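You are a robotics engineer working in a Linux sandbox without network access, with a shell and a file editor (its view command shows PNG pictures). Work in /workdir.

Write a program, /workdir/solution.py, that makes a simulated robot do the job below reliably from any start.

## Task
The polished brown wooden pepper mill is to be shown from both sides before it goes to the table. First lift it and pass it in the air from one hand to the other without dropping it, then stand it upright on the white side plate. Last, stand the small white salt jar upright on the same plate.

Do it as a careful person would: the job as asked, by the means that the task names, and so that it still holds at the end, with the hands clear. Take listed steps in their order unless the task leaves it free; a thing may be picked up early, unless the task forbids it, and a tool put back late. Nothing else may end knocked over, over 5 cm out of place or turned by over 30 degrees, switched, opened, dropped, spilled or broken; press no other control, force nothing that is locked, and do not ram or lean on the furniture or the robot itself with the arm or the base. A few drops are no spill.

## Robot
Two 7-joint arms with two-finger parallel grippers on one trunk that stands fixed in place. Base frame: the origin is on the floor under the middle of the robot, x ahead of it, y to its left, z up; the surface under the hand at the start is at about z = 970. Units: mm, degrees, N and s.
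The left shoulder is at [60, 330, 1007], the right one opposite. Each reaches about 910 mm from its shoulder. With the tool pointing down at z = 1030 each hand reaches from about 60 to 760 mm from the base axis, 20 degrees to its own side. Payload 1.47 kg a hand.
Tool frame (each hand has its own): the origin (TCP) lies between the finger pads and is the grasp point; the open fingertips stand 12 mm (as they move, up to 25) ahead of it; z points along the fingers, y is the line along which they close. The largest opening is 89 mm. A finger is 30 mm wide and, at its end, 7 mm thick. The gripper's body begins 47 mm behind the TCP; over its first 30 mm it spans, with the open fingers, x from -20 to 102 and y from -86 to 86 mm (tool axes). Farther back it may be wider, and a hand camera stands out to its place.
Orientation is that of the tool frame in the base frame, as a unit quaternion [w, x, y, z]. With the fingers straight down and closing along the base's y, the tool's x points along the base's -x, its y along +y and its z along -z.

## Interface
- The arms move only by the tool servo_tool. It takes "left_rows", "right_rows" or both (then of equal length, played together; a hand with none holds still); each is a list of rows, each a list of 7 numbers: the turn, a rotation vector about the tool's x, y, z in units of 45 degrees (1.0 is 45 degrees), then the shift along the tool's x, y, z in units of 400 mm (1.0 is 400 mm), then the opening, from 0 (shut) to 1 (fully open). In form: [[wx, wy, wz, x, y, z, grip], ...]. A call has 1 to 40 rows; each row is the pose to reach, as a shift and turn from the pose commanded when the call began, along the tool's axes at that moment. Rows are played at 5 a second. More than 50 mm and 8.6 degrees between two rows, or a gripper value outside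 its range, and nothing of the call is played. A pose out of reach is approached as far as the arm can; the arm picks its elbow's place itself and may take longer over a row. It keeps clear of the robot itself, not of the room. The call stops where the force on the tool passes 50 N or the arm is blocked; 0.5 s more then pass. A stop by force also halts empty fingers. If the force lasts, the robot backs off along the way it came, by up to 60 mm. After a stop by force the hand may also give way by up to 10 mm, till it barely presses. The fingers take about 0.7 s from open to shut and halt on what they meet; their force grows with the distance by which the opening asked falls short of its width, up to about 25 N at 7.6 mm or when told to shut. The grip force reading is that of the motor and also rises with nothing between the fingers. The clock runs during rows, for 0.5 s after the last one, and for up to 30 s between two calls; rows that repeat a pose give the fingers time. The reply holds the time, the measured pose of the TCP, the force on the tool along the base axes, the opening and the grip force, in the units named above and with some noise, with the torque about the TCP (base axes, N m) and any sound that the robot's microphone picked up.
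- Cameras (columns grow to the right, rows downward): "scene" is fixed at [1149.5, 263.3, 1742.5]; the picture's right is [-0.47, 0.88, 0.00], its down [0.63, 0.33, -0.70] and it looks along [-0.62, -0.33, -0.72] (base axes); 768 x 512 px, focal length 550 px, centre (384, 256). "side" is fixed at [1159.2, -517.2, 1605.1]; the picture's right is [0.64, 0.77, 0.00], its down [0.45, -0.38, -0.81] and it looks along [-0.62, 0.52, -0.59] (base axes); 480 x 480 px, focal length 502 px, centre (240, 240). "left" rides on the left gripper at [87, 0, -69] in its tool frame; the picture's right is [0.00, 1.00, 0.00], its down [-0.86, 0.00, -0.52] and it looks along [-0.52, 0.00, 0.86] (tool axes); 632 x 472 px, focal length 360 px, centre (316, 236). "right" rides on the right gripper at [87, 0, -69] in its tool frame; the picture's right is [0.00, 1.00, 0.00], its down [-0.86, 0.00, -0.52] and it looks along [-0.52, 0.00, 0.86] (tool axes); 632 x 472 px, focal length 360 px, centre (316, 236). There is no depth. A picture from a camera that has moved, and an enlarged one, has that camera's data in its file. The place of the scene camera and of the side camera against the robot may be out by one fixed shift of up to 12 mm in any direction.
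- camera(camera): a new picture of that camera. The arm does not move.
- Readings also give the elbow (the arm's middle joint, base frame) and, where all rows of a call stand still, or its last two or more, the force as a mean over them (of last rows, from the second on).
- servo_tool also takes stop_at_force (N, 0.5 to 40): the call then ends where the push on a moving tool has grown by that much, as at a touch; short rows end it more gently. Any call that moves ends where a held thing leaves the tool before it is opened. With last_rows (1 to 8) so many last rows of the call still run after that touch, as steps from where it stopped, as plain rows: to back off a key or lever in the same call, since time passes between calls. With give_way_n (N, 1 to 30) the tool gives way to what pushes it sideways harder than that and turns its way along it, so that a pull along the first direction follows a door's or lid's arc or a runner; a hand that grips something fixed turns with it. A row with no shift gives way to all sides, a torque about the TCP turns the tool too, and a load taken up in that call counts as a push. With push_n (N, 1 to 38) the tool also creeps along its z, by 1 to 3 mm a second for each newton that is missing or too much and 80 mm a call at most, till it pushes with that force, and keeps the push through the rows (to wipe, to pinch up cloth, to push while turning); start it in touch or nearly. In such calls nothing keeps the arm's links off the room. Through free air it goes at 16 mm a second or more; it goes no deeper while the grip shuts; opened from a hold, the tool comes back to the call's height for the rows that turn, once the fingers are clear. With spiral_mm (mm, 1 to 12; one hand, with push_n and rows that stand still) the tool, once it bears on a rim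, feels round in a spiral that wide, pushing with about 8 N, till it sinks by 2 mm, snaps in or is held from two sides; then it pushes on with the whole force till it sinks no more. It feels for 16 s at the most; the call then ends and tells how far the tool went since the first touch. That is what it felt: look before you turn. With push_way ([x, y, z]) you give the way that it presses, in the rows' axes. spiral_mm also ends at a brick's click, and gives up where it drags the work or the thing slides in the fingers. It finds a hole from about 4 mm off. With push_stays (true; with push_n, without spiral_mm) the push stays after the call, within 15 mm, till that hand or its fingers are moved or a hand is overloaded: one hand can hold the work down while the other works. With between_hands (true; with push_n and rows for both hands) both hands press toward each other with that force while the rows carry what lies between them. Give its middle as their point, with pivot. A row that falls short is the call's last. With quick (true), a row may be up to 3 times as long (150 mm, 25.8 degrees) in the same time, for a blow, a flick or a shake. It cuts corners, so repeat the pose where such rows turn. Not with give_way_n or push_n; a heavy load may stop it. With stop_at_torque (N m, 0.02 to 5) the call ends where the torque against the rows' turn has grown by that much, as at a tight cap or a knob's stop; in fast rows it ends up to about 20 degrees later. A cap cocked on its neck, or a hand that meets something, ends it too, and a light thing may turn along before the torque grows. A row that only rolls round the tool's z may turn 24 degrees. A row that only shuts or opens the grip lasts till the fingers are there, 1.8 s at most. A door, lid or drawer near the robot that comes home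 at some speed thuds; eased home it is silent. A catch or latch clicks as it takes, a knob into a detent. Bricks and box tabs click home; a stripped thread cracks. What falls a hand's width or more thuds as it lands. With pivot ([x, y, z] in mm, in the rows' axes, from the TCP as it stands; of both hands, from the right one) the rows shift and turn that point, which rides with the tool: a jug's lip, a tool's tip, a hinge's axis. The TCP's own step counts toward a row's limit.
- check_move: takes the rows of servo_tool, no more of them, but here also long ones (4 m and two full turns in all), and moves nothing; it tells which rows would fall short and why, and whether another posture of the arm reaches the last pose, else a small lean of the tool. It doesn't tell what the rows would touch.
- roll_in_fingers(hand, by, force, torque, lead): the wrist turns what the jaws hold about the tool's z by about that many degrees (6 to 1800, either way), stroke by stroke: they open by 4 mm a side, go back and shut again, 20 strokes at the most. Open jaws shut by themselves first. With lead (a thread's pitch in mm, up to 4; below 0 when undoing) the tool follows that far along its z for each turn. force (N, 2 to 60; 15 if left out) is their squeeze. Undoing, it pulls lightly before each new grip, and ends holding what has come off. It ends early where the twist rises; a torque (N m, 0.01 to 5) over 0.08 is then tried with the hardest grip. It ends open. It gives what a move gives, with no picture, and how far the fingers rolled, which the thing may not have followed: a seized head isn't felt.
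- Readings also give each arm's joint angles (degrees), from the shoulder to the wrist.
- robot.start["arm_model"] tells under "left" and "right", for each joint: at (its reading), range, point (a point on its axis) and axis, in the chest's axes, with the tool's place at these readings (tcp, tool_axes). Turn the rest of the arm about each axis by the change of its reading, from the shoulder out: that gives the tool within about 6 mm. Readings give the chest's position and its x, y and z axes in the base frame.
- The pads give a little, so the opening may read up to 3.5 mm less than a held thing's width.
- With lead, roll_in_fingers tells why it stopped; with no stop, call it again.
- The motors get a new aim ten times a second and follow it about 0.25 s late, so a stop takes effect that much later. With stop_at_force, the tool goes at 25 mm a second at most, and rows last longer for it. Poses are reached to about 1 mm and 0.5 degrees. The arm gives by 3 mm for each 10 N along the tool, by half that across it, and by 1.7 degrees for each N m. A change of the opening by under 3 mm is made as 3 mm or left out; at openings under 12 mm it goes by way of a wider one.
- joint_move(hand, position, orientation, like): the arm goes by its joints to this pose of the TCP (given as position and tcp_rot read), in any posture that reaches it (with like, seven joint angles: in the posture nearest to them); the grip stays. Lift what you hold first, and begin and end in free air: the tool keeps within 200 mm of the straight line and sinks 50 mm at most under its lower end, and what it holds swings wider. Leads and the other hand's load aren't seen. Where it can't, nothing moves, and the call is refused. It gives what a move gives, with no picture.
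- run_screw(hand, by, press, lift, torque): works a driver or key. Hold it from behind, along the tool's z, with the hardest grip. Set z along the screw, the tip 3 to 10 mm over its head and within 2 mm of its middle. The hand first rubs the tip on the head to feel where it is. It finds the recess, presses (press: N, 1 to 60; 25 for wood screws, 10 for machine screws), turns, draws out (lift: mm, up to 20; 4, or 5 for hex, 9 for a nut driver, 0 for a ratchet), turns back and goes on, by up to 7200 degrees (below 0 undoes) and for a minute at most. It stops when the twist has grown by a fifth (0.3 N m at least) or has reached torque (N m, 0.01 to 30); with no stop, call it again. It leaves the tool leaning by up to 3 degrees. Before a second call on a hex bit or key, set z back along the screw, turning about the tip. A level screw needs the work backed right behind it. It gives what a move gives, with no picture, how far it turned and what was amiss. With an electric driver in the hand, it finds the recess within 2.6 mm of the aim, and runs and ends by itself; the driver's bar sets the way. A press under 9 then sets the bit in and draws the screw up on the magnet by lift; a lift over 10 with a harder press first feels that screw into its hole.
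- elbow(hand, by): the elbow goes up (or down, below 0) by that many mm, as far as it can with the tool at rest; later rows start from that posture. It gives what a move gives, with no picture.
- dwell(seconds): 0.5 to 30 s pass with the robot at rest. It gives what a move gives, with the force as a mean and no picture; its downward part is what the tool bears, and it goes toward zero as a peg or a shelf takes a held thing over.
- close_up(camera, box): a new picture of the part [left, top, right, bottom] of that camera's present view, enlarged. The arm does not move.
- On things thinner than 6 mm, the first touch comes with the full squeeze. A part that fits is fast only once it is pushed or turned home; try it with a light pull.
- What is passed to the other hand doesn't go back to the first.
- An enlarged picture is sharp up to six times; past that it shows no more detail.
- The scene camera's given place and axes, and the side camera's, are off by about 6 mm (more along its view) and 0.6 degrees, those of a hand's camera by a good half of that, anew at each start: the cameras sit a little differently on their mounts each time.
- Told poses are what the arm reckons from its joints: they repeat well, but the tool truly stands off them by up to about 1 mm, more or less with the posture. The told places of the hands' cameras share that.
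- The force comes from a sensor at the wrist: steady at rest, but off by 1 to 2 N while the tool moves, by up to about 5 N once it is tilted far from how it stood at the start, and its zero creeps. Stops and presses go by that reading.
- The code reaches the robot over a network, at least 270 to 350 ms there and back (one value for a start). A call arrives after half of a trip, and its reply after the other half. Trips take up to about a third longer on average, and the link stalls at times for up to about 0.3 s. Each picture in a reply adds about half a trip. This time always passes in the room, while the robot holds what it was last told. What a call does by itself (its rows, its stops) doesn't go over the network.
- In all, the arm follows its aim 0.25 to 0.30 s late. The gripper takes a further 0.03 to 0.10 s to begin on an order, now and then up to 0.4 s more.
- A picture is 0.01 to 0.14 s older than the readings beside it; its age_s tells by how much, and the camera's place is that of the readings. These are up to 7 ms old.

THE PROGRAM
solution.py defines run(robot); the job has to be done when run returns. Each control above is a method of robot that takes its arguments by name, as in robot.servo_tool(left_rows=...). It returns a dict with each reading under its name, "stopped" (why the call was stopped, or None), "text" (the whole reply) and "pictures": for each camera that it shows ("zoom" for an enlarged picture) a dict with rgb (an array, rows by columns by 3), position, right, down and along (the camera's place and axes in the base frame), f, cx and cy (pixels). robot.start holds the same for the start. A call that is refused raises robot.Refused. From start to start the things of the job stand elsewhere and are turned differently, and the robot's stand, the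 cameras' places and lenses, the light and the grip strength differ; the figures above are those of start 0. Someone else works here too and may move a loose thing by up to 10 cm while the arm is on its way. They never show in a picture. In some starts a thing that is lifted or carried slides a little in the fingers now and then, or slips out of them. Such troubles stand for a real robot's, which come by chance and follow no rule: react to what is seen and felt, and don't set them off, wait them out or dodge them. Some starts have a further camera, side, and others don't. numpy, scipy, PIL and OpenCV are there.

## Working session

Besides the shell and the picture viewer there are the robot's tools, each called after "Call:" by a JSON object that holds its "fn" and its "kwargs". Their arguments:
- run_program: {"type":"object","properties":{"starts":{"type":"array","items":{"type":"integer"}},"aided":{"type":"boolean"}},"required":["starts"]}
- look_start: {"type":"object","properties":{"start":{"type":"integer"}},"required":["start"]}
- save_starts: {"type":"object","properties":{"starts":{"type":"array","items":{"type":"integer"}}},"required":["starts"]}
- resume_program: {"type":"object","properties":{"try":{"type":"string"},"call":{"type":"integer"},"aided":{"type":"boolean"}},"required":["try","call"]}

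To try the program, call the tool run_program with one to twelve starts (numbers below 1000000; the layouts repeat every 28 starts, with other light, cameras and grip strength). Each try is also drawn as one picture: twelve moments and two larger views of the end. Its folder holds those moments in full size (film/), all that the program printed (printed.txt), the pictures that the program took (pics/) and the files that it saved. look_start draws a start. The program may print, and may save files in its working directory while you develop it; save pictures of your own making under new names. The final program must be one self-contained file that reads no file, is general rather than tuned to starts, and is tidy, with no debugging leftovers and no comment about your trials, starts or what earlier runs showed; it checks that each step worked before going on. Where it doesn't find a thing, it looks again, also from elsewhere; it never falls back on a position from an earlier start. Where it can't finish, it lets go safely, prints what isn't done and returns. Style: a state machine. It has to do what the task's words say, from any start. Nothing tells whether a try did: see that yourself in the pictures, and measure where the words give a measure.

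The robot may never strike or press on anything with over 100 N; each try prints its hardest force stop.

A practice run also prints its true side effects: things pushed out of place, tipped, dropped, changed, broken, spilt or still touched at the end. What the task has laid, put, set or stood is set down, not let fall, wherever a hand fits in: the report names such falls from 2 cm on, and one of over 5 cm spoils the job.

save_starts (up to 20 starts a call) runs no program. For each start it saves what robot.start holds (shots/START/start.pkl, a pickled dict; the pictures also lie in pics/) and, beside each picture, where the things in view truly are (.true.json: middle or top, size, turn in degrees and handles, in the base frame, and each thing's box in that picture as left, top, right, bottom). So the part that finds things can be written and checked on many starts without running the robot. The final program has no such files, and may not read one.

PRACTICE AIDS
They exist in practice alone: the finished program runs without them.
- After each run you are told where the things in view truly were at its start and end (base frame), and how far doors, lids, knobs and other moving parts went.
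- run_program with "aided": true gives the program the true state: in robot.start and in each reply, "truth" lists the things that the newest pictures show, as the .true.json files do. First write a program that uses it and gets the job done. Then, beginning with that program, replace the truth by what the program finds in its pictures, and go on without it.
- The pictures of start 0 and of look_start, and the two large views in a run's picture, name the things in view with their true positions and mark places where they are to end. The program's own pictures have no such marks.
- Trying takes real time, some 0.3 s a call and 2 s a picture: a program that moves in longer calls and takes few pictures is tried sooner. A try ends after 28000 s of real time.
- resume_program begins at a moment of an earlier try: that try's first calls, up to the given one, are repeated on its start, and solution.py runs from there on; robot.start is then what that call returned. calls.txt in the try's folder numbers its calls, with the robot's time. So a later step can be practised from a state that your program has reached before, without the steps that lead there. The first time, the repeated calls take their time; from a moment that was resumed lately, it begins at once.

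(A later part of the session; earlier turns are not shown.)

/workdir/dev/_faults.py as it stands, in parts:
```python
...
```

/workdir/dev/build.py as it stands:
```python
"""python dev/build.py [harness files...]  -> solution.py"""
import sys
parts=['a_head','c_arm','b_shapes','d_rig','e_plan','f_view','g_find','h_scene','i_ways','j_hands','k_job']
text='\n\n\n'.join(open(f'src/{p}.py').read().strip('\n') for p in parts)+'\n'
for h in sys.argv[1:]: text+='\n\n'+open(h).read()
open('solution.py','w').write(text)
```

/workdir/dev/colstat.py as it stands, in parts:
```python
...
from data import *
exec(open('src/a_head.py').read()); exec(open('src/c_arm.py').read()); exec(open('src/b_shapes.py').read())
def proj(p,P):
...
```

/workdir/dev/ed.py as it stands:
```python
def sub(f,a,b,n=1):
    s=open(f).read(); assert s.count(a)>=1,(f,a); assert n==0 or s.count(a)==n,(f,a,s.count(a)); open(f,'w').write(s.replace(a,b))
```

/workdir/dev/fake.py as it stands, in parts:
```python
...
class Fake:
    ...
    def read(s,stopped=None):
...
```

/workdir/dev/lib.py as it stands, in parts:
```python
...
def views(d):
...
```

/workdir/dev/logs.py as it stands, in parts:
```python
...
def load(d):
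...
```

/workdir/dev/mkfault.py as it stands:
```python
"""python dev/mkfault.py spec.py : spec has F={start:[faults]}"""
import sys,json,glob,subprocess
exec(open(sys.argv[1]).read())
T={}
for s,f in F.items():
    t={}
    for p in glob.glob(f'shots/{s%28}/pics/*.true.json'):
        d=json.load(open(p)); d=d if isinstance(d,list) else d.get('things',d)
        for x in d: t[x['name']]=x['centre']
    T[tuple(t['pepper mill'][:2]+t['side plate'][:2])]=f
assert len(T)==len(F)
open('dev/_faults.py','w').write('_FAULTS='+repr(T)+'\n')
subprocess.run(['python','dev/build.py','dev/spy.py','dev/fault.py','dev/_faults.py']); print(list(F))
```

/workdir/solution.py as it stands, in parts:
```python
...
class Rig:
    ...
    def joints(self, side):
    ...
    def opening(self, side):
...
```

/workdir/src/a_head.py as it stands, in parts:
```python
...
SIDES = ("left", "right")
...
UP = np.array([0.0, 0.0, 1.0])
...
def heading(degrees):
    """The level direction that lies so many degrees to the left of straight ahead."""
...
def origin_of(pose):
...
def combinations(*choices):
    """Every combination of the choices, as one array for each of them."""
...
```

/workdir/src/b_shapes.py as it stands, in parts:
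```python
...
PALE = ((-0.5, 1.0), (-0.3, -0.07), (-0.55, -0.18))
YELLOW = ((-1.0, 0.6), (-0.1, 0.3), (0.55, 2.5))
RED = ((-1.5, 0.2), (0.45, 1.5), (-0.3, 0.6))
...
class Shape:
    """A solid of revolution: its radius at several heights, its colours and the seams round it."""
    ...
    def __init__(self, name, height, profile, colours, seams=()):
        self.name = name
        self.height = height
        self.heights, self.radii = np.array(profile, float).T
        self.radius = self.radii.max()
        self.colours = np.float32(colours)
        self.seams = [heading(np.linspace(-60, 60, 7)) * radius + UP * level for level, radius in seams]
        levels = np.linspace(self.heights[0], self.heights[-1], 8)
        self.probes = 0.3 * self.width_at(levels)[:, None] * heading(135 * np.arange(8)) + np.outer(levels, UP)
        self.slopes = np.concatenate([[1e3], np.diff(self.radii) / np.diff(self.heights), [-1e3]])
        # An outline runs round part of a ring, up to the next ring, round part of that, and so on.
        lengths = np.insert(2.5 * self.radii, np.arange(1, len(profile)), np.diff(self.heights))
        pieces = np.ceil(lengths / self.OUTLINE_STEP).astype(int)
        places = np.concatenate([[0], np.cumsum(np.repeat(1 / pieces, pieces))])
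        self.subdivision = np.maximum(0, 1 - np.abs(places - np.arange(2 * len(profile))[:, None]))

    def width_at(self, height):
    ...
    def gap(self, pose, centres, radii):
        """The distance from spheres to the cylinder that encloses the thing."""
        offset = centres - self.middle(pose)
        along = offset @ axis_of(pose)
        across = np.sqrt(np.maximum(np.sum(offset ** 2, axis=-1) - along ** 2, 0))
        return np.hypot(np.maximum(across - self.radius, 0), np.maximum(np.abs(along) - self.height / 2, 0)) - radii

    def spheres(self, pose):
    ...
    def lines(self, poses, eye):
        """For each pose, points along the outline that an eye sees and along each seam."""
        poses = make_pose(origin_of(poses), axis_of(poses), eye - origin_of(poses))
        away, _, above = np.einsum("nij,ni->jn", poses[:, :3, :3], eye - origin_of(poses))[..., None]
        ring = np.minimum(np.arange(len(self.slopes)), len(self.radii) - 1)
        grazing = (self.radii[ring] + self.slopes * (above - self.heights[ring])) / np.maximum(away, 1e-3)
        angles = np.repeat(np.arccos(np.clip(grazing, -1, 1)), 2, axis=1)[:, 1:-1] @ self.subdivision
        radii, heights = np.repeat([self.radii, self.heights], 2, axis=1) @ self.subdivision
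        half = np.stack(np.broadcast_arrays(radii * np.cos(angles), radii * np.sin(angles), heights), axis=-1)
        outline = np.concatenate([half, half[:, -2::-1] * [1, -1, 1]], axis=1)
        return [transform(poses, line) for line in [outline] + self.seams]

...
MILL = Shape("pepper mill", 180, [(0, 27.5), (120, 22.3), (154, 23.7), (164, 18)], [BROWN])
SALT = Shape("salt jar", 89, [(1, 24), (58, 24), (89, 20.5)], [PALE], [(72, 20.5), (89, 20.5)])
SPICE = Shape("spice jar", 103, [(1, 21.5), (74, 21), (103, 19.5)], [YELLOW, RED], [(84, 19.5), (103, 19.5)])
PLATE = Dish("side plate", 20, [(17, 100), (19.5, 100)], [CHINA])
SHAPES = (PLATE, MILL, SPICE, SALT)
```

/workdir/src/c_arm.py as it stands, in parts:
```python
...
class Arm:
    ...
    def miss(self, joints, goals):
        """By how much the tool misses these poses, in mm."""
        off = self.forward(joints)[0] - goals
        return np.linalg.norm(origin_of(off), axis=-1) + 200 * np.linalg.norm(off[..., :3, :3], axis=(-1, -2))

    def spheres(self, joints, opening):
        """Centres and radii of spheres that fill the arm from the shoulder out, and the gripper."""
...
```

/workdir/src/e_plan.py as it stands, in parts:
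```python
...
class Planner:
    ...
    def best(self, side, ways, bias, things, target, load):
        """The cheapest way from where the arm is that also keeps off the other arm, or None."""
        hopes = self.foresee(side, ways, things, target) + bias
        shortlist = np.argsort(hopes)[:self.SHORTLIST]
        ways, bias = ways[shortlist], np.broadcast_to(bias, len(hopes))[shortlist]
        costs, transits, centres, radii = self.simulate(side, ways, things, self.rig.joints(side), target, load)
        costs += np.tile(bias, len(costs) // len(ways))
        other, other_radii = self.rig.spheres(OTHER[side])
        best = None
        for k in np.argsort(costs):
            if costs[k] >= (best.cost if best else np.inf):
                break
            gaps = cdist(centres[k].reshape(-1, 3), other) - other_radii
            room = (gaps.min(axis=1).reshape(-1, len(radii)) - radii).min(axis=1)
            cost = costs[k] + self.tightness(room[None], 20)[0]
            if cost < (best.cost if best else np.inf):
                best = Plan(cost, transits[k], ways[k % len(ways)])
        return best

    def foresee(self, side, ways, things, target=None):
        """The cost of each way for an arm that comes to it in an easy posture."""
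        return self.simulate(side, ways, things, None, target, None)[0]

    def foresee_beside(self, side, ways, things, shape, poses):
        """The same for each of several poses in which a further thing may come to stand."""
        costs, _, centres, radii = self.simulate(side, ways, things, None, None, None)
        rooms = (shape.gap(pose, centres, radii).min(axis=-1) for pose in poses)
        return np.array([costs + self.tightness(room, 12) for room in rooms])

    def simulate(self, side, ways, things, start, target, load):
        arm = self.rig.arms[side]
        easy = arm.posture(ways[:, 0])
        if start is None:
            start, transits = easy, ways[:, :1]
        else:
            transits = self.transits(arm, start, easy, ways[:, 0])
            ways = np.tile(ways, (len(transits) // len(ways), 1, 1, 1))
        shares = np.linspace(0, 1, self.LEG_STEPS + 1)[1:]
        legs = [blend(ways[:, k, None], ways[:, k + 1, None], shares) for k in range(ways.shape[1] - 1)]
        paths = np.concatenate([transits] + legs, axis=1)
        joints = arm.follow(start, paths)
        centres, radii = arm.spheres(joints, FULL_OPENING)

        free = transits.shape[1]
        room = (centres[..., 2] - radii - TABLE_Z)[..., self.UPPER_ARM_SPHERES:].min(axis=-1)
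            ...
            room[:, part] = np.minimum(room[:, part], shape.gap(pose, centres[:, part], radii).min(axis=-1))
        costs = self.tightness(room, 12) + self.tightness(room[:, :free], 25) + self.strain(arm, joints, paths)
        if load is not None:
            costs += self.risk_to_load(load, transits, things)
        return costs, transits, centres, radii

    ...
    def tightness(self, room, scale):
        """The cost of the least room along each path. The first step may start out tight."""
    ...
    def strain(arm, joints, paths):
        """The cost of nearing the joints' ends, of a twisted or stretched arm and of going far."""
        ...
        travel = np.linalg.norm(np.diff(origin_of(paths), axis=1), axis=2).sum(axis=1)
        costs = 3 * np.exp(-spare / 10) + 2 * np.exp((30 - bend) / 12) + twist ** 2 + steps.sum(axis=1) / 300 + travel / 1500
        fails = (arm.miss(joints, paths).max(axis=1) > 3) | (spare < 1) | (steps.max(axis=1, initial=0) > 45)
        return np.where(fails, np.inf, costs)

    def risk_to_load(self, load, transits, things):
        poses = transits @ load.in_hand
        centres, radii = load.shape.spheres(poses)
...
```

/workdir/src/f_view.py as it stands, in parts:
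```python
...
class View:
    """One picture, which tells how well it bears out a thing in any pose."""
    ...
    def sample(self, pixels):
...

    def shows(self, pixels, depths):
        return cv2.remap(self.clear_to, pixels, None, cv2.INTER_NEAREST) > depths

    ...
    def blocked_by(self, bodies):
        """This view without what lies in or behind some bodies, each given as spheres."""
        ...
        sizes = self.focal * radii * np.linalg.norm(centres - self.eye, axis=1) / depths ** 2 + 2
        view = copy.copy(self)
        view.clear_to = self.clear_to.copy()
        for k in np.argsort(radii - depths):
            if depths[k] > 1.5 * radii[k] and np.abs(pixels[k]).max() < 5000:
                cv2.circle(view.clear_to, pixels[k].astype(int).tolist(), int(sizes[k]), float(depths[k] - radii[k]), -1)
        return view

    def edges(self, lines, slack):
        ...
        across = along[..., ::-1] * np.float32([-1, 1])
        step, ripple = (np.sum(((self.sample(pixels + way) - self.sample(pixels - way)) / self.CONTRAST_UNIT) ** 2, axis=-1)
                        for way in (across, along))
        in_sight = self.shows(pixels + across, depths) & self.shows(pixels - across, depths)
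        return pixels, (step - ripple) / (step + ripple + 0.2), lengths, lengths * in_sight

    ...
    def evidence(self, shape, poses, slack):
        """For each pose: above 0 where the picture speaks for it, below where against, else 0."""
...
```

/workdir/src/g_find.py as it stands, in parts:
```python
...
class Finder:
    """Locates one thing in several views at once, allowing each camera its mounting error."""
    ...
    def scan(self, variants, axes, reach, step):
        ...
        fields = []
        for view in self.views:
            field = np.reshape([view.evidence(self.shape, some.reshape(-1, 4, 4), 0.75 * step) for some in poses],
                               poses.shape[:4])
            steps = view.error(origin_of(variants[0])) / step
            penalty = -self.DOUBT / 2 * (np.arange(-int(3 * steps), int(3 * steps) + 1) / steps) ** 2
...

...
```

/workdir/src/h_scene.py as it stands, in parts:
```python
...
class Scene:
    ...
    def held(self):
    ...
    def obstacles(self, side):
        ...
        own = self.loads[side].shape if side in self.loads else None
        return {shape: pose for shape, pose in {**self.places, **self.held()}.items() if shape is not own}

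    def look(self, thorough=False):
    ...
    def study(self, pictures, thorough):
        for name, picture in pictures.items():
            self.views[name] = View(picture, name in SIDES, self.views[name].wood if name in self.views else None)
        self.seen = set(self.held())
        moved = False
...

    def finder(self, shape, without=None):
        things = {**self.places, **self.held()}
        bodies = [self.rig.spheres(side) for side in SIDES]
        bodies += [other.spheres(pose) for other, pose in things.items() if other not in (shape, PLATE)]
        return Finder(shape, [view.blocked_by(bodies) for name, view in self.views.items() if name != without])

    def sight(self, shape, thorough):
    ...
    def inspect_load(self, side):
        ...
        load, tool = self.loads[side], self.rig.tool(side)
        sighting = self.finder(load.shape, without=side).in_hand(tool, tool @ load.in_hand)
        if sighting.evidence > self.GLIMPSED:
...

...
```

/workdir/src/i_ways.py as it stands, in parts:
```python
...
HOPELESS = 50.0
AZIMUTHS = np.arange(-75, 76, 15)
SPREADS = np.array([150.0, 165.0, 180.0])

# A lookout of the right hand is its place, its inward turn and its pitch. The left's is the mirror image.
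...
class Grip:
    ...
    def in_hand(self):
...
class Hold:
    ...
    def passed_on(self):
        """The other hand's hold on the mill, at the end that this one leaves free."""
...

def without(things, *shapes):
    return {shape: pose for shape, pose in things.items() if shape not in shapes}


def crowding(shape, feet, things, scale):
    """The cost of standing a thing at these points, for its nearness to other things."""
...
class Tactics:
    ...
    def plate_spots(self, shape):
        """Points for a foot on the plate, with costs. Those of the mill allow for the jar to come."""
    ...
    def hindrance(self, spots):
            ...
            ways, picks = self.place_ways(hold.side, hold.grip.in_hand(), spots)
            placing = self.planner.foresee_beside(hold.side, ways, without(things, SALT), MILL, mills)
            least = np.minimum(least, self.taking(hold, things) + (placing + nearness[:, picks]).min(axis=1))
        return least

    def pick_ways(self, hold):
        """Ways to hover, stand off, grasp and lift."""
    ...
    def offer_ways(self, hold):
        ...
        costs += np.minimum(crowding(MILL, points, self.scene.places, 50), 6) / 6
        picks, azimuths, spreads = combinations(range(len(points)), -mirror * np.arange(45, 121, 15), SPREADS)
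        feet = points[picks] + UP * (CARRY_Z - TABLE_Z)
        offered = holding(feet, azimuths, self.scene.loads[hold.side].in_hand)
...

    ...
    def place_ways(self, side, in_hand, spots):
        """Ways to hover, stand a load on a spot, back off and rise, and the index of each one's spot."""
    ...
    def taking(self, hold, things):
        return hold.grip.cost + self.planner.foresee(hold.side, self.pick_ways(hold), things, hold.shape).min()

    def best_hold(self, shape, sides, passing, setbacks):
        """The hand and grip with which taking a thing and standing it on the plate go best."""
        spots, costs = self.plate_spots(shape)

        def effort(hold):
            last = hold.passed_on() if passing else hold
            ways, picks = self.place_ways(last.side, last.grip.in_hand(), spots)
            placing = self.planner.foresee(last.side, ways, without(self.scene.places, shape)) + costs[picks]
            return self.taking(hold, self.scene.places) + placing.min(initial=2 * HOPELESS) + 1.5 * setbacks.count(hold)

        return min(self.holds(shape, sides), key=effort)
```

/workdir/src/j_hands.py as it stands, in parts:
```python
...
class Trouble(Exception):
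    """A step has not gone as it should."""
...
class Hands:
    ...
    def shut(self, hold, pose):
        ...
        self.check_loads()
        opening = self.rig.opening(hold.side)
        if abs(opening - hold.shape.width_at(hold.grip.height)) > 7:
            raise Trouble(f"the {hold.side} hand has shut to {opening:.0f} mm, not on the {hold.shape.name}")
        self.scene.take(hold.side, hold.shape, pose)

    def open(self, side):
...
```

```bash
cd /workdir && python - <<'E'
import sys; sys.path.insert(0,'dev')
from ed import sub
f='src/b_shapes.py'
sub(f,"""        self.probes = 0.3 * self.width_at(levels)[:, None] * heading(135 * np.arange(8)) + np.outer(levels, UP)
""","""        spiral = 0.3 * self.width_at(levels)[:, None] * heading(135 * np.arange(8))
        self.probes = spiral + np.outer(levels, UP)
""")
sub(f,"""        return np.hypot(np.maximum(across - self.radius, 0), np.maximum(np.abs(along) - self.height / 2, 0)) - radii
""","""        beyond = np.abs(along) - self.height / 2
        return np.hypot(np.maximum(across - self.radius, 0), np.maximum(beyond, 0)) - radii
""")
sub(f,"""        half = np.stack(np.broadcast_arrays(radii * np.cos(angles), radii * np.sin(angles), heights), axis=-1)
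""","""        half = radii[:, None] * heading(np.degrees(angles)) + np.outer(heights, UP)
""")
sub(f,"""SALT = Shape("salt jar", 89, [(1, 24), (58, 24), (89, 20.5)], [PALE], [(72, 20.5), (89, 20.5)])
SPICE = Shape("spice jar", 103, [(1, 21.5), (74, 21), (103, 19.5)], [YELLOW, RED], [(84, 19.5), (103, 19.5)])
""","""SALT = Shape("salt jar", 89, [(1, 24), (58, 24), (89, 20.5)], [PALE],
             seams=[(72, 20.5), (89, 20.5)])
SPICE = Shape("spice jar", 103, [(1, 21.5), (74, 21), (103, 19.5)], [YELLOW, RED],
              seams=[(84, 19.5), (103, 19.5)])
""")
f='src/c_arm.py'
sub(f,"""        return np.linalg.norm(origin_of(off), axis=-1) + 200 * np.linalg.norm(off[..., :3, :3], axis=(-1, -2))
""","""        askew = np.linalg.norm(off[..., :3, :3], axis=(-1, -2))
        return np.linalg.norm(origin_of(off), axis=-1) + 200 * askew
""")
f='src/e_plan.py'
sub(f,"""        costs, transits, centres, radii = self.simulate(side, ways, things, self.rig.joints(side), target, load)
""","""        start = self.rig.joints(side)
        costs, transits, centres, radii = self.simulate(side, ways, things, target, start, load)
""")
sub(f,"self.simulate(side, ways, things, None, target, None)[0]","self.simulate(side, ways, things, target)[0]")
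sub(f,"self.simulate(side, ways, things, None, None, None)","self.simulate(side, ways, things)")
sub(f,"""    def simulate(self, side, ways, things, start, target, load):
""","""    def simulate(self, side, ways, things, target=None, start=None, load=None):
        \"\"\"Costs, transits and the arm's spheres. From given joint angles, each way has several transits.\"\"\"
""")
sub(f,"""        costs = self.tightness(room, 12) + self.tightness(room[:, :free], 25) + self.strain(arm, joints, paths)
""","""        costs = self.tightness(room, 12) + self.tightness(room[:, :free], 25)
        costs += self.strain(arm, joints, paths)
""")
sub(f,"""        costs = 3 * np.exp(-spare / 10) + 2 * np.exp((30 - bend) / 12) + twist ** 2 + steps.sum(axis=1) / 300 + travel / 1500
        fails = (arm.miss(joints, paths).max(axis=1) > 3) | (spare < 1) | (steps.max(axis=1, initial=0) > 45)
        return np.where(fails, np.inf, costs)
""","""        costs = 3 * np.exp(-spare / 10) + 2 * np.exp((30 - bend) / 12) + twist ** 2
        costs += steps.sum(axis=1) / 300 + travel / 1500
        falls_short = arm.miss(joints, paths).max(axis=1) > 3
        jerks = steps.max(axis=1, initial=0) > 45
        return np.where(falls_short | jerks | (spare < 1), np.inf, costs)
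""")
f='src/f_view.py'
sub(f,"""        view = copy.copy(self)
        view.clear_to = self.clear_to.copy()
        for k in np.argsort(radii - depths):
            if depths[k] > 1.5 * radii[k] and np.abs(pixels[k]).max() < 5000:
                cv2.circle(view.clear_to, pixels[k].astype(int).tolist(), int(sizes[k]), float(depths[k] - radii[k]), -1)
""","""        fronts = depths - radii
        view = copy.copy(self)
        view.clear_to = self.clear_to.copy()
        for k in np.argsort(-fronts):
            if fronts[k] > radii[k] / 2 and np.abs(pixels[k]).max() < 5000:
                cv2.circle(view.clear_to, pixels[k].astype(int).tolist(), int(sizes[k]), float(fronts[k]), -1)
""")
sub(f,"""        step, ripple = (np.sum(((self.sample(pixels + way) - self.sample(pixels - way)) / self.CONTRAST_UNIT) ** 2, axis=-1)
                        for way in (across, along))
""","""        step, ripple = self.contrast(pixels, across), self.contrast(pixels, along)
""")
sub(f,"""    def shows(self, pixels, depths):
""","""    def contrast(self, pixels, offsets):
        change = self.sample(pixels + offsets) - self.sample(pixels - offsets)
        return np.sum((change / self.CONTRAST_UNIT) ** 2, axis=-1)

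    def shows(self, pixels, depths):
""")
f='src/g_find.py'
sub(f,"""            field = np.reshape([view.evidence(self.shape, some.reshape(-1, 4, 4), 0.75 * step) for some in poses],
                               poses.shape[:4])
""","""            field = [view.evidence(self.shape, some.reshape(-1, 4, 4), 0.75 * step) for some in poses]
            field = np.reshape(field, poses.shape[:4])
""")
f='src/h_scene.py'
sub(f,"""            self.views[name] = View(picture, name in SIDES, self.views[name].wood if name in self.views else None)
""","""            wood = self.views[name].wood if name in self.views else None
            self.views[name] = View(picture, name in SIDES, wood)
""")
sub(f,"""        return Finder(shape, [view.blocked_by(bodies) for name, view in self.views.items() if name != without])
""","""        views = without(self.views, leaving_out).values()
        return Finder(shape, [view.blocked_by(bodies) for view in views])
""")
sub(f,"def finder(self, shape, without=None):","def finder(self, shape, leaving_out=None):\n        \"\"\"A finder for a thing in the last pictures, less what the arms and other things hide.\"\"\"")
sub(f,"self.finder(load.shape, without=side)","self.finder(load.shape, leaving_out=side)")
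sub(f,"""        things = {**self.places, **self.held()}
        bodies = [self.rig.spheres(side) for side in SIDES]
        bodies += [other.spheres(pose) for other, pose in things.items() if other not in (shape, PLATE)]
""","""        others = without({**self.places, **self.held()}, shape, PLATE)
        bodies = [self.rig.spheres(side) for side in SIDES]
        bodies += [other.spheres(pose) for other, pose in others.items()]
""")
sub(f,"""        return {shape: pose for shape, pose in {**self.places, **self.held()}.items() if shape is not own}
""","""        return without({**self.places, **self.held()}, own)
""")
f='src/i_ways.py'
sub(f,"""def without(things, *shapes):
    return {shape: pose for shape, pose in things.items() if shape not in shapes}


""","")
open('src/a_head.py','a').write('''

def without(mapping, *keys):
    return {key: value for key, value in mapping.items() if key not in keys}
''')
sub(f,"""            placing = self.planner.foresee_beside(hold.side, ways, without(things, SALT), MILL, mills)
            least = np.minimum(least, self.taking(hold, things) + (placing + nearness[:, picks]).min(axis=1))
""","""            placing = self.planner.foresee_beside(hold.side, ways, without(things, SALT), MILL, mills)
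            placing += nearness[:, picks]
            least = np.minimum(least, self.taking(hold, things) + placing.min(axis=1))
""")
sub(f,"""        picks, azimuths, spreads = combinations(range(len(points)), -mirror * np.arange(45, 121, 15), SPREADS)
""","""        picks, azimuths, spreads = combinations(range(len(points)), -mirror * OFFER_AZIMUTHS, SPREADS)
""")
sub(f,"""AZIMUTHS = np.arange(-75, 76, 15)
SPREADS = np.array([150.0, 165.0, 180.0])
""","""AZIMUTHS = np.arange(-75, 76, 15)  # How a hand may face, against the line from its shoulder.
OFFER_AZIMUTHS = np.arange(45, 121, 15)  # How far the hand that holds the mill out turns inward.
SPREADS = np.array([150.0, 165.0, 180.0])  # The angle between the two hands on the mill.
""")
sub(f,"""        return hold.grip.cost + self.planner.foresee(hold.side, self.pick_ways(hold), things, hold.shape).min()
""","""        ways = self.pick_ways(hold)
        return hold.grip.cost + self.planner.foresee(hold.side, ways, things, hold.shape).min()
""")
sub(f,"""        spots, costs = self.plate_spots(shape)

        def effort(hold):
            last = hold.passed_on() if passing else hold
            ways, picks = self.place_ways(last.side, last.grip.in_hand(), spots)
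            placing = self.planner.foresee(last.side, ways, without(self.scene.places, shape)) + costs[picks]
            return self.taking(hold, self.scene.places) + placing.min(initial=2 * HOPELESS) + 1.5 * setbacks.count(hold)
""","""        things = self.scene.places
        spots, costs = self.plate_spots(shape)

        def effort(hold):
            last = hold.passed_on() if passing else hold
            ways, picks = self.place_ways(last.side, last.grip.in_hand(), spots)
            placing = self.planner.foresee(last.side, ways, without(things, shape)) + costs[picks]
            return self.taking(hold, things) + placing.min(initial=2 * HOPELESS) + 1.5 * setbacks.count(hold)
""")
f='src/j_hands.py'
sub(f,"""        opening = self.rig.opening(hold.side)
        if abs(opening - hold.shape.width_at(hold.grip.height)) > 7:
            raise Trouble(f"the {hold.side} hand has shut to {opening:.0f} mm, not on the {hold.shape.name}")
""","""        if abs(self.rig.opening(hold.side) - hold.shape.width_at(hold.grip.height)) > 7:
            raise Trouble(f"the {hold.side} hand has not shut on the {hold.shape.name}")
""")
E
awk 'length>108 {print FILENAME": "FNR": "length}' src/*.py; python dev/build.py; python -c "import ast;ast.parse(open('solution.py').read())"; OMP_NUM_THREADS=1 python dev/fk1.py plain 0 4
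```

```text
src/f_view.py: 57: 110
src/i_ways.py: 191: 109
plain {(True, False): 4} 24 s
```

```bash
cd /workdir && cat > dev/f3.py <<'E'
F={s:[('noside',)] for s in range(56,66)}
F[66]=[('blind','side','CARRY',99),('noside',)]
F[67]=[('blind','salt',None,99),('noside',)]
E
python dev/mkfault.py dev/f3.py
```

```text
[56, 57, 58, 59, 60, 61, 62, 63, 64, 65, 66, 67]
```

Call:
{"fn": "run_program", "kwargs": {"starts": [56,57,58,59,60,61,62,63,64,65,66,67], "aided": true}}

```text
start 56: the program ran to its end; ended at 156 s after 83 calls; force stops 0; side effects: none; picture: runs/015_start56/film.png
truly, at the start (base frame, mm): pepper mill middle [440.0, 9.0, 1060.0], turned -51.0 degrees; side plate middle [838.0, -118.0, 980.0], turned 134.0 degrees; salt jar middle [703.0, 170.0, 1013.0], turned 52.0 degrees; lid middle [703.0, 170.0, 1051.0], turned 52.0 degrees
truly, at the end (base frame, mm): pepper mill middle [871.0, -101.0, 1066.0], turned -160.0 degrees; side plate middle [838.0, -118.0, 980.0], turned 134.0 degrees; salt jar middle [806.0, -121.0, 1019.0], turned 29.0 degrees
FAULTS [('noside',)]
Done: the pepper mill was passed, and it stands on the plate with the salt jar.

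start 57: the program ran to its end; ended at 148 s after 83 calls; force stops 0; side effects: none; picture: runs/015_start57/film.png
truly, at the start (base frame, mm): pepper mill middle [255.0, -74.0, 1060.0], turned 133.0 degrees; side plate middle [534.0, 80.0, 980.0], turned 127.0 degrees; salt jar middle [368.0, -114.0, 1013.0], turned -123.0 degrees; lid middle [368.0, -114.0, 1051.0], turned -123.0 degrees; lid middle [554.0, -323.0, 1064.0], turned -45.0 degrees; spice jar middle [554.0, -323.0, 1020.0], turned -45.0 degrees
truly, at the end (base frame, mm): pepper mill middle [535.0, 119.0, 1066.0], turned 160.0 degrees; side plate middle [534.0, 80.0, 980.0], turned 127.0 degrees; salt jar middle [538.0, 44.0, 1019.0], turned -137.0 degrees; lid middle [554.0, -323.0, 1064.0], turned -45.0 degrees; spice jar middle [554.0, -323.0, 1020.0], turned -45.0 degrees
FAULTS [('noside',)]
Done: the pepper mill was passed, and it stands on the plate with the salt jar.

start 58: the program ran to its end; ended at 144 s after 83 calls; force stops 0; side effects: none; picture: runs/015_start58/film.png
truly, at the start (base frame, mm): pepper mill middle [506.0, -314.0, 1060.0], turned -108.0 degrees; side plate middle [645.0, 78.0, 980.0], turned 139.0 degrees; salt jar middle [437.0, -27.0, 1013.0], turned 7.0 degrees; lid middle [437.0, -27.0, 1051.0], turned 7.0 degrees; lid middle [704.0, -308.0, 1064.0], turned -45.0 degrees
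truly, at the end (base frame, mm): pepper mill middle [675.0, 95.0, 1066.0], turned -26.0 degrees; side plate middle [645.0, 78.0, 980.0], turned 139.0 degrees; salt jar middle [610.0, 60.0, 1019.0], turned -40.0 degrees
FAULTS [('noside',)]
Done: the pepper mill was passed, and it stands on the plate with the salt jar.

start 59: the program ran to its end; ended at 153 s after 83 calls; force stops 0; side effects: none; picture: runs/015_start59/film.png
truly, at the start (base frame, mm): pepper mill middle [377.0, 170.0, 1060.0], turned 67.0 degrees; side plate middle [803.0, 40.0, 980.0], turned 4.0 degrees; salt jar middle [404.0, 4.0, 1013.0], turned -148.0 degrees; lid middle [404.0, 4.0, 1051.0], turned -148.0 degrees; lid middle [658.0, -148.0, 1064.0], turned -45.0 degrees; spice jar middle [658.0, -148.0, 1020.0], turned -45.0 degrees
truly, at the end (base frame, mm): pepper mill middle [828.0, 18.0, 1066.0], turned 107.0 degrees; side plate middle [803.0, 40.0, 980.0], turned 4.0 degrees; salt jar middle [764.0, 51.0, 1019.0], turned -112.0 degrees
truly, parts that move: island drawer slides from 0 (shut) to 410 (open) mm: 0 at the start, 0 to 0 on the way, 0 at the end
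FAULTS [('noside',)]
Done: the pepper mill was passed, and it stands on the plate with the salt jar.

start 60: the program ran to its end; ended at 141 s after 83 calls; force stops 0; side effects: none; picture: runs/015_start60/film.png
truly, at the start (base frame, mm): pepper mill middle [283.0, 68.0, 1060.0], turned 170.0 degrees; side plate middle [632.0, 67.0, 980.0], turned 59.0 degrees; salt jar middle [473.0, 272.0, 1013.0], turned -164.0 degrees; lid middle [506.0, -110.0, 1064.0], turned -45.0 degrees; spice jar middle [506.0, -110.0, 1020.0], turned -45.0 degrees; lid middle [473.0, 272.0, 1051.0], turned -164.0 degrees
truly, at the end (base frame, mm): pepper mill middle [652.0, 37.0, 1066.0], turned -157.0 degrees; side plate middle [632.0, 67.0, 980.0], turned 59.0 degrees; salt jar middle [601.0, 89.0, 1019.0], turned -149.0 degrees; lid middle [506.0, -110.0, 1064.0], turned -45.0 degrees
FAULTS [('noside',)]
Done: the pepper mill was passed, and it stands on the plate with the salt jar.

start 61: the program ran to its end; ended at 147 s after 83 calls; force stops 0; side effects: none; picture: runs/015_start61/film.png
truly, at the start (base frame, mm): pepper mill middle [341.0, -89.0, 1060.0], turned 47.0 degrees; side plate middle [620.0, 204.0, 980.0], turned 101.0 degrees; salt jar middle [379.0, 14.0, 1013.0], turned 127.0 degrees; lid middle [379.0, 14.0, 1051.0], turned 127.0 degrees; lid middle [556.0, -89.0, 1064.0], turned -45.0 degrees; spice jar middle [556.0, -89.0, 1020.0], turned -45.0 degrees
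truly, at the end (base frame, mm): pepper mill middle [637.0, 170.0, 1066.0], turned 95.0 degrees; side plate middle [620.0, 204.0, 980.0], turned 101.0 degrees; salt jar middle [596.0, 233.0, 1019.0], turned 162.0 degrees; lid middle [596.0, 233.0, 1058.0], turned 162.0 degrees; lid middle [556.0, -89.0, 1064.0], turned -45.0 degrees
FAULTS [('noside',)]
Done: the pepper mill was passed, and it stands on the plate with the salt jar.

start 62: the program ran to its end; ended at 146 s after 83 calls; force stops 0; side effects: none; picture: runs/015_start62/film.png
truly, at the start (base frame, mm): pepper mill middle [455.0, -146.0, 1060.0], turned -122.0 degrees; side plate middle [728.0, 210.0, 980.0], turned -45.0 degrees; salt jar middle [474.0, 241.0, 1013.0], turned 60.0 degrees; lid middle [559.0, -92.0, 1064.0], turned -45.0 degrees; lid middle [474.0, 241.0, 1051.0], turned 60.0 degrees; spice jar middle [559.0, -92.0, 1020.0], turned -45.0 degrees
truly, at the end (base frame, mm): pepper mill middle [746.0, 178.0, 1066.0], turned -54.0 degrees; side plate middle [728.0, 210.0, 980.0], turned -45.0 degrees; salt jar middle [711.0, 243.0, 1019.0], turned 65.0 degrees; lid middle [559.0, -92.0, 1064.0], turned -45.0 degrees
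truly, parts that move: island drawer slides from 0 (shut) to 410 (open) mm: 0 at the start, 0 to 0 on the way, 0 at the end
FAULTS [('noside',)]
Done: the pepper mill was passed, and it stands on the plate with the salt jar.

start 63: the program ran to its end; ended at 154 s after 83 calls; force stops 0; side effects: none; picture: runs/015_start63/film.png
truly, at the start (base frame, mm): pepper mill middle [433.0, -243.0, 1060.0], turned 120.0 degrees; side plate middle [845.0, -98.0, 980.0], turned 81.0 degrees; salt jar middle [580.0, 175.0, 1013.0], turned -41.0 degrees; lid middle [580.0, 175.0, 1051.0], turned -41.0 degrees; lid middle [670.0, -274.0, 1064.0], turned -45.0 degrees; spice jar middle [670.0, -274.0, 1020.0], turned -45.0 degrees
truly, at the end (base frame, mm): pepper mill middle [877.0, -81.0, 1066.0], turned 44.0 degrees; side plate middle [845.0, -98.0, 980.0], turned 81.0 degrees; salt jar middle [818.0, -118.0, 1019.0], turned -54.0 degrees; lid middle [670.0, -274.0, 1064.0], turned -45.0 degrees
FAULTS [('noside',)]
Done: the pepper mill was passed, and it stands on the plate with the salt jar.

start 64: the program ran to its end; ended at 152 s after 83 calls; force stops 0; side effects: none; picture: runs/015_start64/film.png
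truly, at the start (base frame, mm): pepper mill middle [428.0, 58.0, 1060.0], turned 15.0 degrees; side plate middle [750.0, -27.0, 980.0], turned 150.0 degrees; salt jar middle [356.0, -184.0, 1013.0], turned 116.0 degrees; lid middle [356.0, -184.0, 1051.0], turned 116.0 degrees; lid middle [641.0, -245.0, 1064.0], turned -45.0 degrees
truly, at the end (base frame, mm): pepper mill middle [781.0, -47.0, 1066.0], turned 60.0 degrees; side plate middle [750.0, -27.0, 980.0], turned 150.0 degrees; salt jar middle [717.0, -11.0, 1019.0], turned 165.0 degrees; lid middle [641.0, -245.0, 1064.0], turned -45.0 degrees
FAULTS [('noside',)]
Done: the pepper mill was passed, and it stands on the plate with the salt jar.

start 65: the program ran to its end; ended at 176 s after 83 calls; force stops 0; side effects: none; picture: runs/015_start65/film.png
truly, at the start (base frame, mm): pepper mill middle [458.0, -218.0, 1060.0], turned -17.0 degrees; side plate middle [617.0, -22.0, 980.0], turned -69.0 degrees; salt jar middle [314.0, -89.0, 1013.0], turned -146.0 degrees; lid middle [314.0, -89.0, 1051.0], turned -146.0 degrees; lid middle [567.0, -239.0, 1064.0], turned -45.0 degrees; spice jar middle [567.0, -239.0, 1020.0], turned -45.0 degrees
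truly, at the end (base frame, mm): pepper mill middle [633.0, -54.0, 1066.0], turned 38.0 degrees; side plate middle [617.0, -22.0, 980.0], turned -69.0 degrees; salt jar middle [597.0, 10.0, 1019.0], turned -105.0 degrees; lid middle [567.0, -239.0, 1064.0], turned -45.0 degrees; spice jar middle [567.0, -239.0, 1020.0], turned -45.0 degrees
FAULTS [('noside',)]
Done: the pepper mill was passed, and it stands on the plate with the salt jar.

start 66: the program ran to its end; ended at 158 s after 71 calls; force stops 0; side effects: pepper mill tipped; picture: runs/015_start66/film.png
truly, at the start (base frame, mm): pepper mill middle [436.0, 81.0, 1060.0], turned 164.0 degrees; side plate middle [653.0, 45.0, 980.0], turned 23.0 degrees; salt jar middle [506.0, -238.0, 1013.0], turned -1.0 degrees; lid middle [506.0, -238.0, 1051.0], turned -1.0 degrees; lid middle [650.0, -254.0, 1064.0], turned -45.0 degrees
truly, at the end (base frame, mm): pepper mill middle [527.0, -126.0, 996.0], turned 144.0 degrees; side plate middle [653.0, 45.0, 980.0], turned 24.0 degrees; salt jar middle [506.0, -238.0, 1013.0], turned -1.0 degrees; lid middle [506.0, -238.0, 1051.0], turned -1.0 degrees; lid middle [650.0, -254.0, 1064.0], turned -45.0 degrees
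FAULTS [('blind', 'side', 'CARRY', 99), ('noside',)]
Trouble in CARRY: the side plate is not where it was
The side plate is nowhere to be seen.
Not done: standing the pepper mill on the plate; standing the salt jar on the plate.

start 67: the program ran to its end; ended at 172 s after 112 calls; force stops 0; side effects: none; picture: runs/015_start67/film.png
truly, at the start (base frame, mm): pepper mill middle [257.0, -8.0, 1060.0], turned -16.0 degrees; side plate middle [691.0, 148.0, 980.0], turned -48.0 degrees; salt jar middle [398.0, 112.0, 1013.0], turned -160.0 degrees; lid middle [398.0, 112.0, 1051.0], turned -160.0 degrees; lid middle [667.0, -139.0, 1064.0], turned -45.0 degrees; spice jar middle [667.0, -139.0, 1020.0], turned -45.0 degrees
truly, at the end (base frame, mm): pepper mill middle [654.0, 128.0, 1066.0], turned -54.0 degrees; side plate middle [691.0, 148.0, 980.0], turned -48.0 degrees; salt jar middle [398.0, 112.0, 1013.0], turned -160.0 degrees; lid middle [398.0, 112.0, 1051.0], turned -160.0 degrees
FAULTS [('blind', 'salt', None, 99), ('noside',)]
The salt jar is nowhere to be seen.
The salt jar is nowhere to be seen.
Not done: standing the salt jar on the plate.
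```

```bash
cd /workdir && tail -22 runs/015_start66/dbg.txt | cut -c1-220; echo; grep -E "^==|NEWS|inhand|see salt" runs/015_start65/dbg.txt | cut -c1-170
```

```text
== CHOOSE #58 t=125.3 ('pepper mill', 'left', Grip(height=78, pitch=18, short=3, cost=4.0, flipped=False))
== GIVE_UP #58 t=125.3 ('pepper mill', 'left', Grip(height=78, pitch=18, short=3, cost=4.0, flipped=False))
== RECOVER #58 t=125.3 ('pepper mill', 'left', Grip(height=78, pitch=18, short=3, cost=4.0, flipped=False))
  #59 servo_tool left t=126.7 p=[669.3, 13.6, 1184.7] q=[17, 27, -12, 72, 79, 79, -96] F=[-2.8, 1.7, -2.1] w=49.7 g=27.8 stop=None 
  #60 dwell left t=129.5 p=[669.3, 13.6, 1184.7] q=[17, 27, -12, 72, 79, 79, -96] F=[-2.9, 1.4, -2.1] w=49.7 g=27.6 stop=None 
  #60 dwell right t=129.5 p=[339.5, -329.4, 1369.4] q=[-4, -58, -11, 121, 34, 67, -43] F=[-0.6, -0.1, -0.4] w=88.6 g=0.2 stop=None 
== LIFT #60 t=129.5 ('pepper mill', 'left', Grip(height=78, pitch=18, short=3, cost=4.0, flipped=False))
  #61 servo_tool left t=130.9 p=[669.2, 13.6, 1184.7] q=[17, 27, -12, 72, 79, 79, -96] F=[-2.6, 1.7, -2.0] w=49.7 g=27.5 stop=None 
== PUT_ASIDE #61 t=130.9 ('pepper mill', 'left', Grip(height=78, pitch=18, short=3, cost=4.0, flipped=False))
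   plan left of 143: cost 1.5 az -95 at [592.0, -44.0, 1184.0] 0.4s
  #62 servo_tool left t=133.5 p=[592.1, -44.2, 1183.8] q=[22, 20, -8, 83, 77, 78, -100] F=[-2.7, 1.3, -1.5] w=49.7 g=28.3 stop=None 
  #63 servo_tool left t=134.9 p=[592.2, -44.1, 1183.8] q=[22, 19, -8, 83, 77, 78, -99] F=[-2.7, 1.1, -1.8] w=49.7 g=27.9 stop=None 
  #64 servo_tool left t=140.6 p=[592.2, -43.9, 1074.6] q=[24, 23, -9, 93, 81, 75, -113] F=[-2.4, 1.2, -2.0] w=49.7 g=27.3 stop=None 
  #65 servo_tool left t=143.1 p=[591.8, -45.4, 1068.0] q=[24, 23, -9, 93, 81, 75, -114] F=[-3.3, 0.1, 0.2] w=49.7 g=27.9 stop=stopped in row 9 (left hand): the force on the tool changed by as much as was asked; the comma
  #66 servo_tool left t=145.6 p=[591.8, -43.7, 1059.2] q=[23, 24, -9, 94, 82, 75, -115] F=[-3.0, 0.4, -0.2] w=49.7 g=28.2 stop=stopped in row 9 (left hand): the force on the tool changed by as much as was asked; the comm
  #67 servo_tool left t=147.3 p=[591.7, -43.7, 1059.2] q=[23, 24, -9, 94, 81, 75, -115] F=[-2.2, 0.8, -0.3] w=49.7 g=27.9 stop=stopped in row 4 (left hand): the force on the tool changed by as much as was asked; the comm
  #68 servo_tool left t=149.1 p=[591.6, -43.7, 1059.3] q=[23, 24, -9, 94, 81, 75, -115] F=[-2.2, 1.1, -1.9] w=88.6 g=0.0 stop=None 
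  #69 servo_tool left t=151.6 p=[599.2, 37.0, 1085.3] q=[16, 21, -12, 94, 78, 84, -114] F=[-2.6, 1.4, -1.9] w=88.6 g=0.1 stop=None 
  #70 servo_tool left t=153.8 p=[599.1, 36.7, 1219.4] q=[15, 18, -11, 79, 75, 89, -97] F=[-2.5, 1.4, -2.0] w=88.6 g=0.0 stop=None 
   plan left of 1: cost 0.7 az -30 at [340.0, 330.0, 1370.0] 0.0s
  #71 servo_tool left t=157.5 p=[340.0, 328.7, 1369.6] q=[-10, -57, -10, 121, 37, 69, -46] F=[-1.9, 1.8, -3.6] w=88.6 g=0.2 stop=None 
Not done: standing the pepper mill on the plate; standing the salt jar on the plate.

   NEWS side plate
   NEWS pepper mill
   NEWS spice jar
   see salt jar: [310.0, -89.0, 1014.0] ax  ev 0.96 err 2.7 truth-diff [-4.0, 0.0, 1.0] tilt 0 0.3s
   NEWS salt jar
== SURVEY #0 t=0.0 None
   see salt jar: [313.0, -85.0, 1015.0] ax  ev 0.58 err 4.7 truth-diff [-1.0, 4.0, 2.0] tilt 0 13.1s
== CHOOSE #5 t=12.2 None
== APPROACH #5 t=12.2 ('pepper mill', 'right', Grip(height=142, pitch=45, short=3, cost=0.0, flipped=False))
   see salt jar: [315.0, -87.0, 1014.0] ax  ev 0.93 err 3.1 truth-diff [1.0, 2.0, 2.0] tilt 0 0.0s
== GRASP #9 t=30.8 ('pepper mill', 'right', Grip(height=142, pitch=45, short=3, cost=0.0, flipped=False))
   see salt jar: [314.0, -92.0, 1014.0] ax  ev 0.96 err 3.0 truth-diff [0.0, -3.0, 2.0] tilt 0 0.0s
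   see salt jar: [315.0, -89.0, 1014.0] ax  ev 0.65 err 2.9 truth-diff [1.0, 0.0, 1.0] tilt 0 0.0s
== LIFT #19 t=43.4 ('pepper mill', 'right', Grip(height=142, pitch=45, short=3, cost=0.0, flipped=False))
== PRESENT #20 t=46.5 ('pepper mill', 'right', Grip(height=142, pitch=45, short=3, cost=0.0, flipped=False))
   see salt jar: [314.0, -87.0, 1015.0] ax  ev 0.65 err 3.1 truth-diff [-0.0, 2.0, 2.0] tilt 0 0.0s
   inhand pepper mill ev 1.14 shift [-0.3, -0.5, -0.5] swing 0.0 tilt 0.2 truth-diff [-0.0, -1.0, -0.0] tilt 0 0.8s
== TAKE_OVER #24 t=49.0 ('pepper mill', 'right', Grip(height=142, pitch=45, short=3, cost=0.0, flipped=False))
   see salt jar: [312.0, -90.0, 1015.0] ax  ev 0.47 err 2.8 truth-diff [-2.0, -1.0, 2.0] tilt 0 0.0s
   inhand pepper mill ev 0.89 shift [-0.9, -1.6, -1.1] swing 0.3 tilt 0.5 truth-diff [-1.0, -2.0, -2.0] tilt 0 0.9s
== LET_GO #30 t=62.0 ('pepper mill', 'right', Grip(height=142, pitch=45, short=3, cost=0.0, flipped=False))
== CARRY #34 t=70.5 ('pepper mill', 'left', Grip(height=78, pitch=18, short=3, cost=4.0, flipped=False))
   see salt jar: [305.0, -81.0, 1014.0] ax  ev 0.32 err 12.6 truth-diff [-9.0, 8.0, 1.0] tilt 0 0.4s
   inhand pepper mill ev 0.74 shift [-0.5, 2.3, 0.6] swing 0.0 tilt 0.1 truth-diff [0.0, 1.0, -2.0] tilt 1 1.2s
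== SET_DOWN #38 t=75.0 ('pepper mill', 'left', Grip(height=78, pitch=18, short=3, cost=4.0, flipped=False))
   see salt jar: [306.0, -81.0, 1015.0] ax  ev 0.30 err 12.6 truth-diff [-8.0, 8.0, 2.0] tilt 0 0.5s
   inhand pepper mill ev 0.78 shift [-0.1, 0.5, 0.8] swing 0.0 tilt 0.1 truth-diff [-1.0, 0.0, 1.0] tilt 0 1.2s
== SURVEY #47 t=100.2 ('pepper mill', 'left', Grip(height=78, pitch=18, short=3, cost=4.0, flipped=False))
   see salt jar: [312.0, -87.0, 1015.0] ax  ev 0.54 err 4.7 truth-diff [-2.0, 2.0, 2.0] tilt 0 16.0s
== CHOOSE #51 t=104.1 ('pepper mill', 'left', Grip(height=78, pitch=18, short=3, cost=4.0, flipped=False))
== APPROACH #51 t=104.1 ('salt jar', 'left', Grip(height=50, pitch=35, short=4, cost=0.3, flipped=False))
   see salt jar: [311.0, -91.0, 1015.0] ax  ev 0.59 err 3.7 truth-diff [-3.0, -2.0, 2.0] tilt 0 0.0s
== GRASP #55 t=126.1 ('salt jar', 'left', Grip(height=50, pitch=35, short=4, cost=0.3, flipped=False))
   see salt jar: [311.0, -89.0, 1014.0] ax  ev 0.65 err 3.4 truth-diff [-3.0, 0.0, 1.0] tilt 0 0.0s
   see salt jar: [311.0, -88.0, 1015.0] ax  ev 0.76 err 3.3 truth-diff [-3.0, 1.0, 2.0] tilt 0 0.0s
== LIFT #65 t=139.2 ('salt jar', 'left', Grip(height=50, pitch=35, short=4, cost=0.3, flipped=False))
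== CARRY #66 t=142.3 ('salt jar', 'left', Grip(height=50, pitch=35, short=4, cost=0.3, flipped=False))
   inhand salt jar ev 0.54 shift [-0.7, 1.2, -3.9] swing 0.3 tilt 0.5 truth-diff [-0.0, 1.0, -2.0] tilt 1 1.0s
== SET_DOWN #70 t=147.0 ('salt jar', 'left', Grip(height=50, pitch=35, short=4, cost=0.3, flipped=False))
   inhand salt jar ev 0.31 shift [-0.7, 1.2, 0.4] swing 2.9 tilt 2.9 truth-diff [-1.0, 2.0, -2.0] tilt 1 0.8s
== SURVEY #79 t=171.2 ('salt jar', 'left', Grip(height=50, pitch=35, short=4, cost=0.3, flipped=False))
   see salt jar: [594.0, 8.0, 1020.0] ax  ev 0.77 err 3.4 truth-diff [-3.0, -2.0, 1.0] tilt 0 0.0s
== CHOOSE #83 t=174.3 ('salt jar', 'left', Grip(height=50, pitch=35, short=4, cost=0.3, flipped=False))
```

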